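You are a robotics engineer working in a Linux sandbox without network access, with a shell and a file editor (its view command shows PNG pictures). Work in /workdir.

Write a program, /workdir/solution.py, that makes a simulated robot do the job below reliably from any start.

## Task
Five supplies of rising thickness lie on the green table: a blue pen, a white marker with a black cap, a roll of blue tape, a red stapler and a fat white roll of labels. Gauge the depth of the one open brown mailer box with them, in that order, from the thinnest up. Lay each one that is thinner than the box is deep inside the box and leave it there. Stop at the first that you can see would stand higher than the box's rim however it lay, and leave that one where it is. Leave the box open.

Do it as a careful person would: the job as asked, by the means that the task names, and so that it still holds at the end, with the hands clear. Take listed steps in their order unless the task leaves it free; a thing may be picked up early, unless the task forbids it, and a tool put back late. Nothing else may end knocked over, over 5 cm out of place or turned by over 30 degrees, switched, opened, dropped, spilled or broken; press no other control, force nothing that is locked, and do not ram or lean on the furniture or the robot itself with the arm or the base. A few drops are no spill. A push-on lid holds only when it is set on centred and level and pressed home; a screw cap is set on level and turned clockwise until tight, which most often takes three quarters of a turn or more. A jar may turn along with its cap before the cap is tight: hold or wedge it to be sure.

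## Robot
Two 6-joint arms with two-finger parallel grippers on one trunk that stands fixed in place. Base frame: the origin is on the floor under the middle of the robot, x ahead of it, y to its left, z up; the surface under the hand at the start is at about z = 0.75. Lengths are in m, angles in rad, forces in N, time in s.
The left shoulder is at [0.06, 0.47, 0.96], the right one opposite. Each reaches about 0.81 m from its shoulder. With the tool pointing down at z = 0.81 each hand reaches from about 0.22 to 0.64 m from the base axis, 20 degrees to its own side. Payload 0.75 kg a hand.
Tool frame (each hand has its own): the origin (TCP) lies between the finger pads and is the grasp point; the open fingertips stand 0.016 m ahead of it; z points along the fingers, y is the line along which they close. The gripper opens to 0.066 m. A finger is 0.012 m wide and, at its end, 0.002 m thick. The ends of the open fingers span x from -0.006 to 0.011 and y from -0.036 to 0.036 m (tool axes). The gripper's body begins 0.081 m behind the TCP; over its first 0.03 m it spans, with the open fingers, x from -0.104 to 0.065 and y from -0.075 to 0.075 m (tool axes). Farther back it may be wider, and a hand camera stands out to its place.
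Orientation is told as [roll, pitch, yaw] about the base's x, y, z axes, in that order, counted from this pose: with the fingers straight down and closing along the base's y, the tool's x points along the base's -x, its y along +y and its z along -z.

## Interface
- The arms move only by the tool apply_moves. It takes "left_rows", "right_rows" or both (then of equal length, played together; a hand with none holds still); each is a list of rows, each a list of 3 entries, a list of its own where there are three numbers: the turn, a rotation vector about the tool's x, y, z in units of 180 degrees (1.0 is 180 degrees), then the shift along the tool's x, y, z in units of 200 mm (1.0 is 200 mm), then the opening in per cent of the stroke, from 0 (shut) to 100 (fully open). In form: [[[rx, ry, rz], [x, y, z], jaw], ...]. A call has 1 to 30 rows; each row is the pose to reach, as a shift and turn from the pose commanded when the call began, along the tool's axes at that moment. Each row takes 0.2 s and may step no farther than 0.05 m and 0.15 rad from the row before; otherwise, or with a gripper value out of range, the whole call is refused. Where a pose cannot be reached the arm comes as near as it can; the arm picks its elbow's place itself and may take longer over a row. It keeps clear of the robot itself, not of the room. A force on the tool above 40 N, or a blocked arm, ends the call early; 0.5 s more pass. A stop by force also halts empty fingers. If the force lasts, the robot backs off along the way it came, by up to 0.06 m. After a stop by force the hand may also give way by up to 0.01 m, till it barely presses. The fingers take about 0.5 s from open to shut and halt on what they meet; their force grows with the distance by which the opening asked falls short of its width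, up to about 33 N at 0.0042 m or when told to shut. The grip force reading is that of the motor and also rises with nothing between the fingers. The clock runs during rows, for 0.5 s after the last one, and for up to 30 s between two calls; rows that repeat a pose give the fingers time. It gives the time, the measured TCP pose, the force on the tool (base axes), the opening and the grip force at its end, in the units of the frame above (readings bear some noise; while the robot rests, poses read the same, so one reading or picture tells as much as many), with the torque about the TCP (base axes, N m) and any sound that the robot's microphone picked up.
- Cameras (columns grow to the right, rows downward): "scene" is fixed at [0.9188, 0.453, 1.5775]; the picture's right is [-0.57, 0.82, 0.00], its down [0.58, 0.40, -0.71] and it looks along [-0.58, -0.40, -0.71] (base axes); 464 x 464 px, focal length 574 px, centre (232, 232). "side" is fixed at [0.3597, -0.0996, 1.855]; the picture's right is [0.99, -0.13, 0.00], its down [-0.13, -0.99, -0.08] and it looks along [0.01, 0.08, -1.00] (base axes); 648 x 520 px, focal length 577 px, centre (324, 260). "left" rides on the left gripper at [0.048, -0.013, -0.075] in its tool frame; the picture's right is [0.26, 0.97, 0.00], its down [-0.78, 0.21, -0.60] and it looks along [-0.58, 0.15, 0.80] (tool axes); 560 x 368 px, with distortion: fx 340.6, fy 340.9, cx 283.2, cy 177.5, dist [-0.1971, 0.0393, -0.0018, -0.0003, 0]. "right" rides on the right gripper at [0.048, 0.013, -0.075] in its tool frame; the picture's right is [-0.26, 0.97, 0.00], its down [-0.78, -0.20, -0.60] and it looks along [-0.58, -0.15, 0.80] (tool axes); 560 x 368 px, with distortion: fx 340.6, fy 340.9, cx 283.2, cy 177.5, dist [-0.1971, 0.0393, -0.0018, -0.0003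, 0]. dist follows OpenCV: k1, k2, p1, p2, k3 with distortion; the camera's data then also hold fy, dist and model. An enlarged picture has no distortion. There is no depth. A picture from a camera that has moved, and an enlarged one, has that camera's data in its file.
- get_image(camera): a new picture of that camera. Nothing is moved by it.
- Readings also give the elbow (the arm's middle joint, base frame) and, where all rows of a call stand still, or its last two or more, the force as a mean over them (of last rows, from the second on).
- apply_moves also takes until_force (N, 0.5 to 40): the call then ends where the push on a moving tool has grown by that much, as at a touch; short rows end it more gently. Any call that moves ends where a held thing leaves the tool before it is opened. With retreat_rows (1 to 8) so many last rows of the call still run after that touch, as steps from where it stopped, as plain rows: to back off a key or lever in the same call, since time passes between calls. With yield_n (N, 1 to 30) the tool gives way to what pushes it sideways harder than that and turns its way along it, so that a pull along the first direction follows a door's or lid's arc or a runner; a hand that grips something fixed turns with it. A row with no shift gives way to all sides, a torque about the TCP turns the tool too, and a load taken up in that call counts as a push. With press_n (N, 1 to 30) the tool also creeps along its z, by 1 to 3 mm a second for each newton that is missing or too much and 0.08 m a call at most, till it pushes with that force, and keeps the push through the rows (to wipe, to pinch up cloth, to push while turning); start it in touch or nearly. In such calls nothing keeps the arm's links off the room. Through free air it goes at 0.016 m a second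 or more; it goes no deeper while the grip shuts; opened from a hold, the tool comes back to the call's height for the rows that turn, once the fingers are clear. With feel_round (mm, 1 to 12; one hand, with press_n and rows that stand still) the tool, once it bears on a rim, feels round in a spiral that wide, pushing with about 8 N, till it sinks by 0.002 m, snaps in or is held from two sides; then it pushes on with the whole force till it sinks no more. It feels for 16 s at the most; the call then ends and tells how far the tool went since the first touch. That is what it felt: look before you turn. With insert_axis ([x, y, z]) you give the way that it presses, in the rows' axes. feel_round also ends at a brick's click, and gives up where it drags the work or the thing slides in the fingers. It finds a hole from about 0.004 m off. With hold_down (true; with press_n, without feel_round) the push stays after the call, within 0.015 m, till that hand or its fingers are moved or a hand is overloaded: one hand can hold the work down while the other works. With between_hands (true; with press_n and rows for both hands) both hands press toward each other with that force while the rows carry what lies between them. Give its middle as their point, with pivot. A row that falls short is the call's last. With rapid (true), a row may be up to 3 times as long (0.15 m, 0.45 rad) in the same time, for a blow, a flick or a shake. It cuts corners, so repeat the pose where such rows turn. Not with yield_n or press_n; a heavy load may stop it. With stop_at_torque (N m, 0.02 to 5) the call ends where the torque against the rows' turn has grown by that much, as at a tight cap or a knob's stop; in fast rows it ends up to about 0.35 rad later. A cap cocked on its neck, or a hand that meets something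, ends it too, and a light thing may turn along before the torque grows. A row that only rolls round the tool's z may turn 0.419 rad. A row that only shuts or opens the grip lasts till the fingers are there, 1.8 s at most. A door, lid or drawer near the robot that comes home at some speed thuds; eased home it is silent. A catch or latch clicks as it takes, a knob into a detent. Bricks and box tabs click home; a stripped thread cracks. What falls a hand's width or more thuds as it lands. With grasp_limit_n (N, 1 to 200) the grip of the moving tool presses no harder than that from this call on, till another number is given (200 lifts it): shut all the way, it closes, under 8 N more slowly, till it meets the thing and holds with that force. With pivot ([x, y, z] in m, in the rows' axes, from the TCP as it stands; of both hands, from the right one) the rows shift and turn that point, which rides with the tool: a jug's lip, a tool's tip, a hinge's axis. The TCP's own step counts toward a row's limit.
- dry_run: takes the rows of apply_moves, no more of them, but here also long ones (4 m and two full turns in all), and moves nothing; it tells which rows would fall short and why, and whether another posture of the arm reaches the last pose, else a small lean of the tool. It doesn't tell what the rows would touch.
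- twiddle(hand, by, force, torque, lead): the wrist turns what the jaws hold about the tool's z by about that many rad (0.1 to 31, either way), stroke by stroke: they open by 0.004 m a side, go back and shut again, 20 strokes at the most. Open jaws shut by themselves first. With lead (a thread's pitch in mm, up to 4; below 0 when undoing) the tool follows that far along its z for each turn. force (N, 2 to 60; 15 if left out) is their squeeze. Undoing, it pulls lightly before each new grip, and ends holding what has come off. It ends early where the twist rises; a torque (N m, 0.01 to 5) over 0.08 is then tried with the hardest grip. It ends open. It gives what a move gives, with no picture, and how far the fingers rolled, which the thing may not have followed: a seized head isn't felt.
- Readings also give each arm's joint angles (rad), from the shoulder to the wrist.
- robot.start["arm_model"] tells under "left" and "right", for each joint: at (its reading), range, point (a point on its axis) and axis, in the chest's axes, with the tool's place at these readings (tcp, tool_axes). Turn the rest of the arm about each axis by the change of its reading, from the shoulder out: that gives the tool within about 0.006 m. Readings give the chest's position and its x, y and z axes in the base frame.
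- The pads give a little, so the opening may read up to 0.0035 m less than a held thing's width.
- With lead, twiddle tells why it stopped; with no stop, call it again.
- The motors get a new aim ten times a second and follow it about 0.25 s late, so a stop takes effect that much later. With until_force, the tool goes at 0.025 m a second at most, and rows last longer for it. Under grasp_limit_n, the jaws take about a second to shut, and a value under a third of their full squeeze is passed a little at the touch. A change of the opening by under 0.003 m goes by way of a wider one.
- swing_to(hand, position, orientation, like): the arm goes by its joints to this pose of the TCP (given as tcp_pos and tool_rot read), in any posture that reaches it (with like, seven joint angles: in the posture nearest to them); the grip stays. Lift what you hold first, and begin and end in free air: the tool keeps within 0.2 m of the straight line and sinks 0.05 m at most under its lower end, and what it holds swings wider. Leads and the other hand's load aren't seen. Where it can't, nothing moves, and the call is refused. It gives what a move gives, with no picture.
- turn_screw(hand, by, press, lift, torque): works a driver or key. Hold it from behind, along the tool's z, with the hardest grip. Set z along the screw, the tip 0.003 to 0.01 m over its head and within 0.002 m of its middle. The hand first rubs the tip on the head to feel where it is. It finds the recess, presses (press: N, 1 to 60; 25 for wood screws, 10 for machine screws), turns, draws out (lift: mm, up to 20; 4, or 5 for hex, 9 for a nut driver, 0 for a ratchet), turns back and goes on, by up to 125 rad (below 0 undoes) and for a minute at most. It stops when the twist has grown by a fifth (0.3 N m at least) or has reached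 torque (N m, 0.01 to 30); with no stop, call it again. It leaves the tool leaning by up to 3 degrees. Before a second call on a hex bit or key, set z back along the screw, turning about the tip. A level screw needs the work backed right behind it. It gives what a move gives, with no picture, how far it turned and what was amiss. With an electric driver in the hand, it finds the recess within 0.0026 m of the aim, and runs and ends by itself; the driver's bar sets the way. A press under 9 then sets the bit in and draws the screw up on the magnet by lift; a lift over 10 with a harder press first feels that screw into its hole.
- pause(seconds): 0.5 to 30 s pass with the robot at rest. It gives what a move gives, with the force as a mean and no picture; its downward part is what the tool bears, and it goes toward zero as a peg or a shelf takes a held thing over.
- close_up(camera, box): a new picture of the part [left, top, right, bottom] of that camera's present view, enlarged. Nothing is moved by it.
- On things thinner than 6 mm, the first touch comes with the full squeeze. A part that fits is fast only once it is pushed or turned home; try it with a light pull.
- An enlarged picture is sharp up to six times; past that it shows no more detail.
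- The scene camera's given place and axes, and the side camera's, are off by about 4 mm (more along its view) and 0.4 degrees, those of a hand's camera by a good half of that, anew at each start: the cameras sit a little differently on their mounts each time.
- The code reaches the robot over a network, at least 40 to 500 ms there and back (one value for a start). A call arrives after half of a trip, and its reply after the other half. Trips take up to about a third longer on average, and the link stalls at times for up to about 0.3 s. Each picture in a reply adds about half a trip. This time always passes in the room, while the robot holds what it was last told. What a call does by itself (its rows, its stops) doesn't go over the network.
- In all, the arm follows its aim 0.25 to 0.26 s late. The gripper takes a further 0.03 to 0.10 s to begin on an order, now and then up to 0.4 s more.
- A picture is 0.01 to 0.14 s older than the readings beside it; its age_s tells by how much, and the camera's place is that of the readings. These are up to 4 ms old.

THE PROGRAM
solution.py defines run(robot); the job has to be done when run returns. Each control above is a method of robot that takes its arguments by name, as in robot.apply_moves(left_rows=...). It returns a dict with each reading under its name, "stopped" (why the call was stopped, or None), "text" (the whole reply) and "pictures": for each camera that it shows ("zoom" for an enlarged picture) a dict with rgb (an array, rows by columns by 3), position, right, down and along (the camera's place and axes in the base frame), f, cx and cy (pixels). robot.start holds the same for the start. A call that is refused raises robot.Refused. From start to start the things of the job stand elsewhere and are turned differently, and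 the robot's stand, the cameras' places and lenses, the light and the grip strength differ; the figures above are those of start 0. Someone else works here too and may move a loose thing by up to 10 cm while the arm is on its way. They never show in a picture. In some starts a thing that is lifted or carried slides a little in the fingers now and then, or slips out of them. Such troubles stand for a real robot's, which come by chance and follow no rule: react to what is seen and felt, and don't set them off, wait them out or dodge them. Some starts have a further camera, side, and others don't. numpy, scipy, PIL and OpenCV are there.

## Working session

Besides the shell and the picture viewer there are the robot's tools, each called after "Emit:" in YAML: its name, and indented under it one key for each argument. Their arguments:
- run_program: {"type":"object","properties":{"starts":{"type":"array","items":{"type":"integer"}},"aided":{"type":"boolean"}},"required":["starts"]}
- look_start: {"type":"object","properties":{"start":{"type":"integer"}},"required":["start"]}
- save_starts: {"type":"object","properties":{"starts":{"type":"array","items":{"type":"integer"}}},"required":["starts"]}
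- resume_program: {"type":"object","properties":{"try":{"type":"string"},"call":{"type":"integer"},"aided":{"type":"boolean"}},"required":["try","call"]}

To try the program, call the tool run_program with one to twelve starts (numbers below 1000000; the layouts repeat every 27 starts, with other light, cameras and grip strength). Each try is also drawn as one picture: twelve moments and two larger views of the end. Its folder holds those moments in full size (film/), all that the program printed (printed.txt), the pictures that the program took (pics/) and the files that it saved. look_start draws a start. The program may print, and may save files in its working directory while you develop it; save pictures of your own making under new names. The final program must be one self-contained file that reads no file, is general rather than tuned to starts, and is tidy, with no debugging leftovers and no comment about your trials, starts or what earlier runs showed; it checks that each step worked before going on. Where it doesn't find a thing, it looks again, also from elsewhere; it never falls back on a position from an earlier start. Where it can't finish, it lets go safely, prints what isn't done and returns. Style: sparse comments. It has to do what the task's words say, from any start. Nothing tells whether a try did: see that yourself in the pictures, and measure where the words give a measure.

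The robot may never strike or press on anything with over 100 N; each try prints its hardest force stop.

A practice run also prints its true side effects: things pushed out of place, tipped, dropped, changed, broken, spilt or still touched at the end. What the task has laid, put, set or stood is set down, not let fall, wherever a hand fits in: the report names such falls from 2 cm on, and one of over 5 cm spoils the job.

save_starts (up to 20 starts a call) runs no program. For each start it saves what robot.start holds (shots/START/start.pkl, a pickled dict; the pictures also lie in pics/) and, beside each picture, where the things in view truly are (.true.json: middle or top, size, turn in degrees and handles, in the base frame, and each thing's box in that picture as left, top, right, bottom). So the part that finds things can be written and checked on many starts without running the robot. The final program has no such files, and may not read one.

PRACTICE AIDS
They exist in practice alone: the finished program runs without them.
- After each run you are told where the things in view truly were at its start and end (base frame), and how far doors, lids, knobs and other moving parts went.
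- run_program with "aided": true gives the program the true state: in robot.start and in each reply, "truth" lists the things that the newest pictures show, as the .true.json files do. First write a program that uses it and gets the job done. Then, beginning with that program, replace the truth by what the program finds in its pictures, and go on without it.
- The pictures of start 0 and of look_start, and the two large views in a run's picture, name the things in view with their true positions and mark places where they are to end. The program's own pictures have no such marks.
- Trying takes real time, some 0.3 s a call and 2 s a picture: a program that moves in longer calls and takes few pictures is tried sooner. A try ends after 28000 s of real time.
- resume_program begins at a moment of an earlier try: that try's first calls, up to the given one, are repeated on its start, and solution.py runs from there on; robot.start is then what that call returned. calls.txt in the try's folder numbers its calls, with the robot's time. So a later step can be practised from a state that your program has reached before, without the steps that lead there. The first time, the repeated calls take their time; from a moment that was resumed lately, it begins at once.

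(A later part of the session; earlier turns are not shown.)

```bash
cd /workdir && cat src/c_plan.py src/e_arm.py
```

```text
# ---------------------------------------------------------------- grasps and places

# A carry is one row of numbers: which hand, how it grips, and how the thing lies when let go.
WHICH, RELAY, FLIP, LEVEL, ALONG, LEAN, ROUND, AT_X, AT_Y, YAW, SLOPE, ROLL, LIFT = range(13)
SPAN = {"pen": (1, 1, 1, 0, 0.045, 0.9, 0, 0.16, 0.14, 3.2, 0.6, 1.1, 0.03),
        "marker": (1, 1, 1, 0, 0.04, 0.9, 0, 0.16, 0.14, 3.2, 0.6, 1.1, 0.03),
        "tape": (1, 1, 1, 1, 0, 0.65, 3.2, 0.16, 0.14, 3.2, 0.6, 0.6, 0.03),
        "stapler": (1, 1, 1, 1, 0.035, 0.9, 0, 0.16, 0.14, 3.2, 0.5, 0.1, 0.025)}
TIP_HEIGHT = {"pen": (0, 0), "marker": (0, 0), "tape": (0, 0.006), "stapler": (0, 0.024)}
WIDTH = {"pen": 0.01, "marker": 0.018, "tape": 0.018, "stapler": 0.038}
OPEN = {"pen": 0.046, "marker": 0.054, "tape": 0.054, "stapler": STROKE}
LET_GO = 0.018
RELAY_COST = 1.2
FALL = 0.014
SIGHTLINE = np.array([-0.46, 0, 0.88])


def hand_of(carry):
    return "left" if carry[WHICH] > 0 else "right"


def tip_height(name, X):
    return np.where(X[..., LEVEL] > 0, *TIP_HEIGHT[name][::-1])


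def grip_pose(name, X):
    """The tool's pose in the frame of the thing that it holds."""
    lean, height = X[..., LEAN], tip_height(name, X)
    R = turn(1, lean) @ DOWN @ turn(2, math.pi * (X[..., FLIP] > 0))
    tip = np.stack([X[..., ALONG], 0 * lean, height + 0.007 * abs(np.sin(lean))], -1)
    if name == "tape":
        tip[..., 1] = (SIZE[name][0] / 2 + BORE[name]) / 2
        tip[..., 0] = -np.tan(lean) * (SIZE[name][2] - height) / 2
    return tip - TIP * R[..., 2], R


def pick_pose(name, X, pose):
    if name in BORE:
        pose = pose[0], turn(2, X[..., ROUND])
    return compose(pose, grip_pose(name, X))


def laying(name, X, site):
    """The tool's and the thing's pose at release, the thing's pose at rest, and how far its middle sinks."""
    length, width, height = SIZE[name]
    R = site[1] @ turn(2, X[..., YAW]) @ turn(0, X[..., ROLL]) @ turn(1, X[..., SLOPE])
    up = abs(R[..., 2, :])
    if name in BORE:
        under = length / 2 * norm(up[..., :2]) + height / 2 * up[..., 2]
    elif name == "stapler":
        under = up @ np.array(SIZE[name]) / 2
    else:
        under = length / 2 * up[..., 0] + height / 2 * norm(up[..., 1:])
    p, G = compose((-R[..., 2] * height / 2, R), grip_pose(name, X))
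    corners = np.array([(x, y * (WIDTH[name] + LET_GO) / 2, TIP) for x in (-0.006, 0.008) for y in (-1, 1)])
    rise = np.maximum(under + np.maximum(X[..., LIFT], 0), -0.002 - placed(corners, (p, G))[..., 2].min(-1))
    foot = site[0] + (X[..., [AT_X, AT_Y, AT_Y]] @ (site[1] * (1, 1, 0)).T - p + 0.05 * G[..., 2]) * (1, 1, 0)
    middle = foot + rise[..., None] * UP
    rest = foot, turn(2, np.arctan2(R[..., 1, 0], R[..., 0, 0]))
    return (middle + p, G), (middle - R[..., 2] * height / 2, R), rest, rise - height / 2


def worry(gap, wanted):
    t = np.maximum(1 - gap / wanted, 0)
    return 8 * np.minimum(t, 1) ** 3 + 24 * np.maximum(t - 1, 0)


def crowding(first, first_rest, second, second_rest, second_tool):
    """Cost of a thing lying in the way of a later thing or of the hand that brings it."""
    cost = 0
    for balls, pose, wanted in ((thing_spheres(second), second_rest, 0.025),
                                (tool_spheres("left", WIDTH[second] + LET_GO), second_tool, 0.022)):
        C = (placed(balls, pose) - first_rest[0][..., None, :]) @ first_rest[1]
        cost = cost + worry((thing_distance(first, C) - balls[:, 3]).min(-1), wanted)
    return cost


class Planner:
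    """Chooses hand, grip and place for each thing by a stochastic search."""

    def __init__(self, world, rng):
        self.world, self.rng = world, rng
        self.plans, self.failures = {}, []

    def posture_cost(self, name, X, pose, gap, floor):
        cost = np.zeros(len(X))
        for hand, sign in SIDE.items():
            mine = (X[:, WHICH] > 0) == (sign > 0)
            if not mine.any():
                continue
            p, R = pose[0][mine], pose[1][mine]
            q, _ = inverse(hand, p, R)
            margin = np.minimum(q - Q_LOW, Q_HIGH - q)
            beyond = norm(p - HAND * R[..., 2] - shoulder(hand)) - (UPPER + FORE - 0.012)
            tool = tool_spheres(hand, gap)
            C, r = arm_spheres(hand, q, tool)
            n = len(tool)
            fixed = np.minimum((self.world.fixed_distance(C) - r).min(1),
                               (self.world.box.distance(C[:, :n] + 0.035 * UP) - r[:n]).min(1))
            cost[mine] = (worry(fixed, 0.04) + worry(self_clearance(hand, q), 0.01)
                          + 0.5 * worry(np.delete(margin, 2, 1).min(1), 0.15) + worry(margin[:, 2] + 0.1, 0.1)
                          + np.maximum(beyond, 0) ** 1.5 * 1500
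                          + worry((self.world.loose_distance(C[:, :n], (name,)) - r[:n]).min(1), 0.022)
                          + worry((C[:, FINGERS:, 2] - r[FINGERS:]).min(1) - floor, 0.025))
        for p, R in self.failures:
            cost += 1.5 * np.exp(-(norm(pose[0] - p) / 0.04) ** 2 - 3 * ((pose[1] - R) ** 2).sum((1, 2)))
        return cost

    def grip_cost(self, name, X):
        body = np.vstack([tool_spheres(hand, 0)[FINGERS:] for hand in SIDE])
        p, R = grip_pose(name, X)
        C = placed(body, (p, R))
        lever = X[:, ALONG] / (0.025 if name == "stapler" else 0.045)
        return (worry((thing_distance(name, C) - body[:, 3]).min(1), 0.012) + lever ** 2 + 0.4 * X[:, LEAN] ** 2
                + 0.5 * worry((C[..., 2] - body[:, 3]).min(1), 0.025) + 0.4 * (X[:, LEVEL] > 0)
                + 0.15 * worry(-R[:, 2] @ SIGHTLINE, 0.6))

    def pick_cost(self, name, X, pose):
        return self.posture_cost(name, X, pick_pose(name, X, pose), OPEN[name], TABLE)

    def lay_cost(self, name, X, site):
        tool, pose, rest, fall = laying(name, X, site)
        balls = thing_spheres(name)
        C = placed(balls, pose)
        return (self.posture_cost(name, X, tool, WIDTH[name] + LET_GO, site[0][2])
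                + worry((self.world.loose_distance(C, (name,)) - balls[:, 3]).min(1), 0.025)
                + worry((self.world.box.distance(C) - balls[:, 3]).min(1), 0.028)
                + 0.6 * (fall / FALL) ** 2 + 10 * fall + 300 * np.maximum(fall - FALL, 0)
                + 8 * np.maximum(X[:, LIFT], 0) + 0.2 * X[:, ROLL] ** 2), tool, rest

    def site(self):
        p, R = self.world.box.pose
        return p + FLOOR * UP, R

    def carry_cost(self, name, X, others):
        cost, tool, rest = self.lay_cost(name, X, self.site())
        balls = thing_spheres(name)
        cost += worry((self.world.box.inset(placed(balls, rest)) - balls[:, 3]).min(1), 0.015)
        for other, (other_tool, _, other_rest, _) in others.items():
            pair = (name, rest, other, other_rest, other_tool), (other, other_rest, name, rest, tool)
            cost += crowding(*pair[ORDER.index(other) < ORDER.index(name)])
        direct = X[:, RELAY] < 0
        cost[X[:, RELAY] > 0] += RELAY_COST
        if direct.any():
            cost[direct] += self.pick_cost(name, X[direct], self.world.things[name])
        return cost + self.grip_cost(name, X)

    def minimise(self, cost, span, known=None, held=None):
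        """Random starts, thinned out while each is refined by an evolution strategy; a held grip is kept."""
        if held is not None:
            grip = np.where(np.arange(len(span)) < AT_X, held, 0)
            X, value = self.minimise(lambda X: cost(X + grip), span * (np.arange(len(span)) >= AT_X), held - grip)
            return X + grip, value
        X = self.rng.uniform(-span, span, (6000, len(span)))
        X[:, [SLOPE, LIFT]] *= 0.25
        X[:, ROLL] *= 0.6
        f = np.concatenate([cost(part) for part in np.split(X, 6)])
        group = (X[:, :LEVEL] > 0) @ 2 ** np.arange(LEVEL)
        kinds = np.unique(group)
        X = X[np.concatenate([np.argsort(f + 1e9 * (group != k))[:48 // len(kinds)] for k in kinds])]
        if known is not None:
            X = np.vstack([X, known, known])
            X[-2:, RELAY] = span[RELAY], -span[RELAY]
        scale = span * (np.arange(len(span)) >= ALONG)
        scale[[ROUND, YAW]] *= 0.5
        limit = np.where(np.isin(np.arange(len(span)), (ROUND, YAW)), np.inf, span)
        weights = np.log(5.5 / np.arange(1, 6))
        weights /= weights.sum()
        best, value = X.copy(), cost(X)
        spread = np.tile(np.eye(len(span)) * 0.17 ** 2, (len(X), 1, 1))
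        for keep, rounds in ((len(X), 12), (20, 14), (6, 24)):
            order = np.argsort(value)[:keep]
            X, best, value, spread = X[order], best[order], value[order], spread[order]
            each = np.arange(len(X))
            for _ in range(rounds):
                steps = self.rng.normal(size=(len(X), 18, len(span))) @ np.swapaxes(np.linalg.cholesky(spread), 1, 2)
                Y = np.clip(X[:, None] + steps * scale, -limit, limit)
                f = cost(Y.reshape(-1, len(span))).reshape(Y.shape[:2])
                top = np.argsort(f, 1)[:, :5]
                better = f[each, top[:, 0]] < value
                best[better], value[better] = Y[each, top[:, 0]][better], f[each, top[:, 0]][better]
                steps = steps[each[:, None], top]
                X = weights @ Y[each[:, None], top]
                spread = 0.75 * spread + 0.25 * np.swapaxes(steps, 1, 2) * weights @ steps
        return best[value.argmin()], value.min()

    def into_box(self, name, names, held=None):
        others = {n: laying(n, self.plans[n], self.site()) for n in names if n != name and n in self.plans}
        self.plans[name], value = self.minimise(lambda X: self.carry_cost(name, X, others),
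                                                np.array(SPAN[name], float), self.plans.get(name), held)
        DEBUG("   plan", name, np.round(self.plans[name], 3), round(value, 2))
        return self.plans[name], self.site()

    def onto_table(self, name, onward=None, held=None):
        """A carry to a bare part of the table, from where the onward carry can take the thing."""
        site = flat_pose(0.36, 0, 0)
        span = np.array(SPAN[name], float)
        span[[RELAY, AT_X, AT_Y, SLOPE, ROLL, LIFT]] = 0, 0.2, 0.42, 0, 0, 0
        balls = thing_spheres(name)

        def cost(X):
            total, _, rest = self.lay_cost(name, X, site)
            total += worry((self.world.lookup(self.world.bare, placed(balls, rest)) - balls[:, 3]).min(1), 0.03)
            if held is None:
                total += self.grip_cost(name, X) + self.pick_cost(name, X, self.world.things[name])
            if onward is not None:
                Y, taken = np.tile(onward, (len(X), 1)), []
                for around in np.arange(6) * math.pi / 3 if name in BORE else [0]:
                    Y[:, ROUND] = around
                    taken.append(self.pick_cost(name, Y, rest))
                total += 1.5 * np.min(taken, 0)
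            return total

        X, value = self.minimise(cost, span, held=held)
        DEBUG("   relay", name, np.round(X, 3), round(value, 2))
        return X, site

    def plan(self, names):
        """The next carry of the first of these things, chosen so that room is left for the others."""
        fresh = any(name not in self.plans for name in names)
        for name in names[::-1] * (2 if fresh else 1):
            X, site = self.into_box(name, names)
        return self.onto_table(names[0], X) if X[RELAY] > 0 else (X, site)

    def lookout(self, target):
        """A hand and a free pose from which its camera sees the target."""
        options = []
        for hand in SIDE:
            yaw, lean, roll, far = self.rng.uniform((-3.2, -0.9, -0.5, 0.14), (3.2, 0.9, 0.5, 0.3), (1500, 4)).T
            R = turn(2, yaw) @ turn(1, lean) @ turn(0, roll) @ DOWN
            sightline = R @ (SIGHTLINE + (0, 0.125 * SIDE[hand], 0))
            p = target - sightline * far[:, None]
            q, ok = inverse(hand, p, R)
            hidden = self.world.box.hides(target + 0 * p, p - 0.1 * sightline)
            cost = (Space(self.world, hand).strain(q) + 100 * ~ok + 5 * hidden + 2 * sightline[:, 2] - 3 * far
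                    + 0.1 * abs(q[:, 5]))
            options.append((cost.min(), hand, p[cost.argmin()], R[cost.argmin()]))
        return min(options, key=lambda option: option[0])[1:]


# ---------------------------------------------------------------- motion

class Trouble(Exception):
    """A step did not go as planned; the job looks again and retries."""


def lead(q, way):
    """How far each joint's aim must lie past its goal to overcome weight and friction."""
    reach = UPPER * math.sin(q[1] + CRANK) + FORE * math.sin(q[1] + q[2])
    shoulder_sag = 0.004 + 0.035 * reach
    sag = np.array([0, shoulder_sag + 0.002, 0.01, 0, 0, 0])
    return way * np.array([0.003, shoulder_sag, 0.008, 0.005, 0.005, 0.006]) - sag


class Arm:
    def __init__(self, robot, world, hand, rng):
        self.robot, self.world, self.hand, self.rng = robot, world, hand, rng
        self.jaw, self.load = STROKE, None
        self.take(robot.start)
        self.aim, self.goal, self.way = None, self.q, np.zeros(6)

    def take(self, reading):
        self.reading = self.world.reading = reading
        self.q = joints_of(reading, self.hand)
        self.pose = pose_of(reading, self.hand)
        self.width = reading[self.hand + "_gripper_width"]
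        self.world.set_arm(self.hand, self.q)

    def sync(self):
        """Makes the commanded pose known by commanding the measured one."""
        self.aim, self.goal, self.way = self.pose, self.q, np.zeros(6)
        with suppress(self.robot.Refused):
            self.take(self.robot.swing_to(hand=self.hand, position=self.reading[self.hand + "_tcp_pos"],
                                          orientation=self.reading[self.hand + "_tool_rot"],
                                          like=self.reading[self.hand + "_joint angles"]))

    def send(self, poses):
        """Plays absolute poses as rows."""
        while poses:
            p0, R0 = self.aim
            rows = []
            for p, R in poses[:30]:
                spin = rotvec(R0.T @ R)
                if norm(spin) > 2.6:
                    break
                rows.append([(spin / math.pi).tolist(), ((p - p0) @ R0 / 0.2).tolist(), 100 * self.jaw / STROKE])
            try:
                self.take(self.robot.apply_moves(**{self.hand + "_rows": rows}))
                stopped = self.reading["stopped"]
            except self.robot.Refused as refusal:
                stopped = refusal
            if stopped:
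                DEBUG("STOP", self.reading["text"])
                self.sync()
                raise Trouble(f"the {self.hand} arm halted ({stopped})")
            self.aim, poses = poses[len(rows) - 1], poses[len(rows):]

    def play(self, path, pace):
        """Follows a joint path; pace is the longest step of a row at each of its points."""
        if self.aim is None:
            self.sync()
        aims = []
        for q in path:
            self.way = np.clip(self.way + (q - self.goal) / 0.003, -1, 1)
            self.goal = q
            aims.append(q + lead(q, self.way))
        aims = np.vstack([inverse(self.hand, *self.aim)[0], aims])
        fine = np.concatenate([np.linspace(a, b, 9)[1:] for a, b in zip(aims, aims[1:])])
        P, R = forward(self.hand, fine)
        P, R = np.vstack([self.aim[0], P]), np.concatenate([self.aim[1][None], R])
        pace = np.repeat(np.broadcast_to(pace, len(path)), 8)
        rows = np.cumsum(np.maximum(norm(np.diff(P, axis=0)) / pace,
                                    norm(rotvec(np.swapaxes(R[:-1], 1, 2) @ R[1:])) / np.minimum(5 * pace, 0.12)))
        picks = np.searchsorted(rows, np.linspace(0, rows[-1], int(rows[-1]) + 2)[1:-1]).tolist() + [len(rows) - 1]
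        self.send([(P[k + 1], R[k + 1]) for k in picks])

    def space(self):
        return Space(self.world, self.hand, max(self.width, self.jaw), self.load)

    def go(self, p, R):
        space = self.space()
        q, reachable = inverse(self.hand, p, R)
        path = route(space, self.goal, np.clip(q, Q_LOW, Q_HIGH), self.rng)
        if path is None:
            raise Trouble(f"there is no free path for the {self.hand} arm")
        path = resample(path, 0.003)
        room = ndimage.minimum_filter1d(space.clearances(path)[:, :3].min(1), 15)
        DEBUG("go", self.hand, "room", (space.clearances(path).min(0) * 1000).round(), "ends", (space.clearances(path[[0, -1]])[:, 0] * 1000).round(), "len", len(path) * 3, reachable)
        self.play(path, np.clip(room * 0.7, 0.01, 0.036))

    def line(self, p, R):
        p0, R0 = forward(self.hand, self.goal)
        spin = rotvec(R0.T @ R)
        t = np.linspace(0, 1, int(max(norm(p - p0) / 0.003, norm(spin) / 0.02)) + 2)[1:, None]
        path, _ = inverse(self.hand, p0 + t * (p - p0), R0 @ rotmat(t * spin))
        if norm(forward(self.hand, path[-1])[0] - p) > 0.005 or abs(path - path.clip(Q_LOW, Q_HIGH)).max() > 0.05:
            raise Trouble(f"the place is out of the {self.hand} arm's reach")
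        self.play(path, 0.012)

    def above(self, p, R, height):
        """The best place over a pose to come down from or to rise to, with the fingers sliding in their own plane."""
        space, flat = self.space(), UP - R[:, 1] * R[2, 1]
        options = []
        for way in (flat, UP, flat - R[:, 2], -R[:, 2], flat - 3 * R[:, 2]):
            for part in (1, 0.7, 0.4):
                target = p + way / max(way[2], 0.3) * height * part
                q, ok = inverse(self.hand, np.linspace(p, target, 6)[1:], np.tile(R, (5, 1, 1)))
                options.append((space.strain(q).mean() + 2 * (1 - part) + 1e3 * (not ok.all()), target))
        return min(options, key=lambda option: option[0])[1]

    def rise(self, height):
        p, R = forward(self.hand, self.goal)
        self.line(self.above(p, R, height), R)

    def unswing(self, p, R, swing, floor):
        """Comes down to a pose on an arc round the low end of a swung thing, which the floor turns back."""
        name, held = self.load
        balls = thing_spheres(name)
        spokes = (placed(balls, held) - PINCH) @ turn(1, -np.linspace(swing, 0, 30)) @ R.T
        end = spokes[:, spokes[0, :, 2].argmin()]
        heights = np.maximum(floor + balls[0, 3] - 0.004 - spokes[..., 2].min(1) - (p + R @ PINCH)[2], 0.014)
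        space = Space(self.world, self.hand, self.width)
        for share in (1, 0.75, 0.5):
            arc = p + np.c_[share * (end[-1] - end)[:, :2], heights]
            arc = np.vstack([np.linspace(arc[0] + 0.02 * UP, arc[0], 6, endpoint=False), arc])
            path, ok = inverse(self.hand, arc, np.tile(R, (len(arc), 1, 1)))
            room = space.clearances(path)[:, 0]
            DEBUG("   unswing", share, ok.all(), room.min())
            if ok.all() and room.min() > min(room[-1] - 0.005, 0.01):
                self.go(arc[0], R)
                return self.play(path, 0.006)
        raise Trouble(f"the {name} has swung in the fingers")

    def lower(self, p, R, beyond):
        """Steps down to a pose, or this far beyond it, until a touch; returns how far above the pose it rests."""
        heights, pushes = [], []
        for step in range(14):
            aim = 0.014 - 0.003 * step
            self.line(p + aim * UP, R)
            heights.append(self.pose[0][2] - p[2])
            pushes.append(self.reading[self.hand + "_contact_force"][2])
            DEBUG("   lower", round(aim * 1000), "pos", np.round((self.pose[0] - p) * 1000, 1), self.reading[self.hand + "_contact_force"])
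            stalled = step > 1 and heights[-3] - heights[-1] < 0.001
            if stalled or pushes[-1] - np.median(pushes[:3]) > 7 or heights[-1] > aim + 0.013:
                break
            if heights[-1] < 0.0015 - beyond:
                break
        self.goal, self.way = self.q, np.zeros(6)
        self.play(self.q[None], 0.03)
        DEBUG("   relaxed", np.round((self.pose[0] - p) * 1000, 1), self.reading[self.hand + "_contact_force"])
        return heights[-1]

    def grip(self, opening):
        self.jaw = opening
        self.send([self.aim] * 3)

    def park(self):
        side = SIDE[self.hand]
        rest = np.array([0.05, 0.2 * side, 0.97]), turn(2, -side * math.pi / 2) @ DOWN
        if abs(self.q - inverse(self.hand, *rest)[0]).max() > 0.1:
            self.go(*rest)
```

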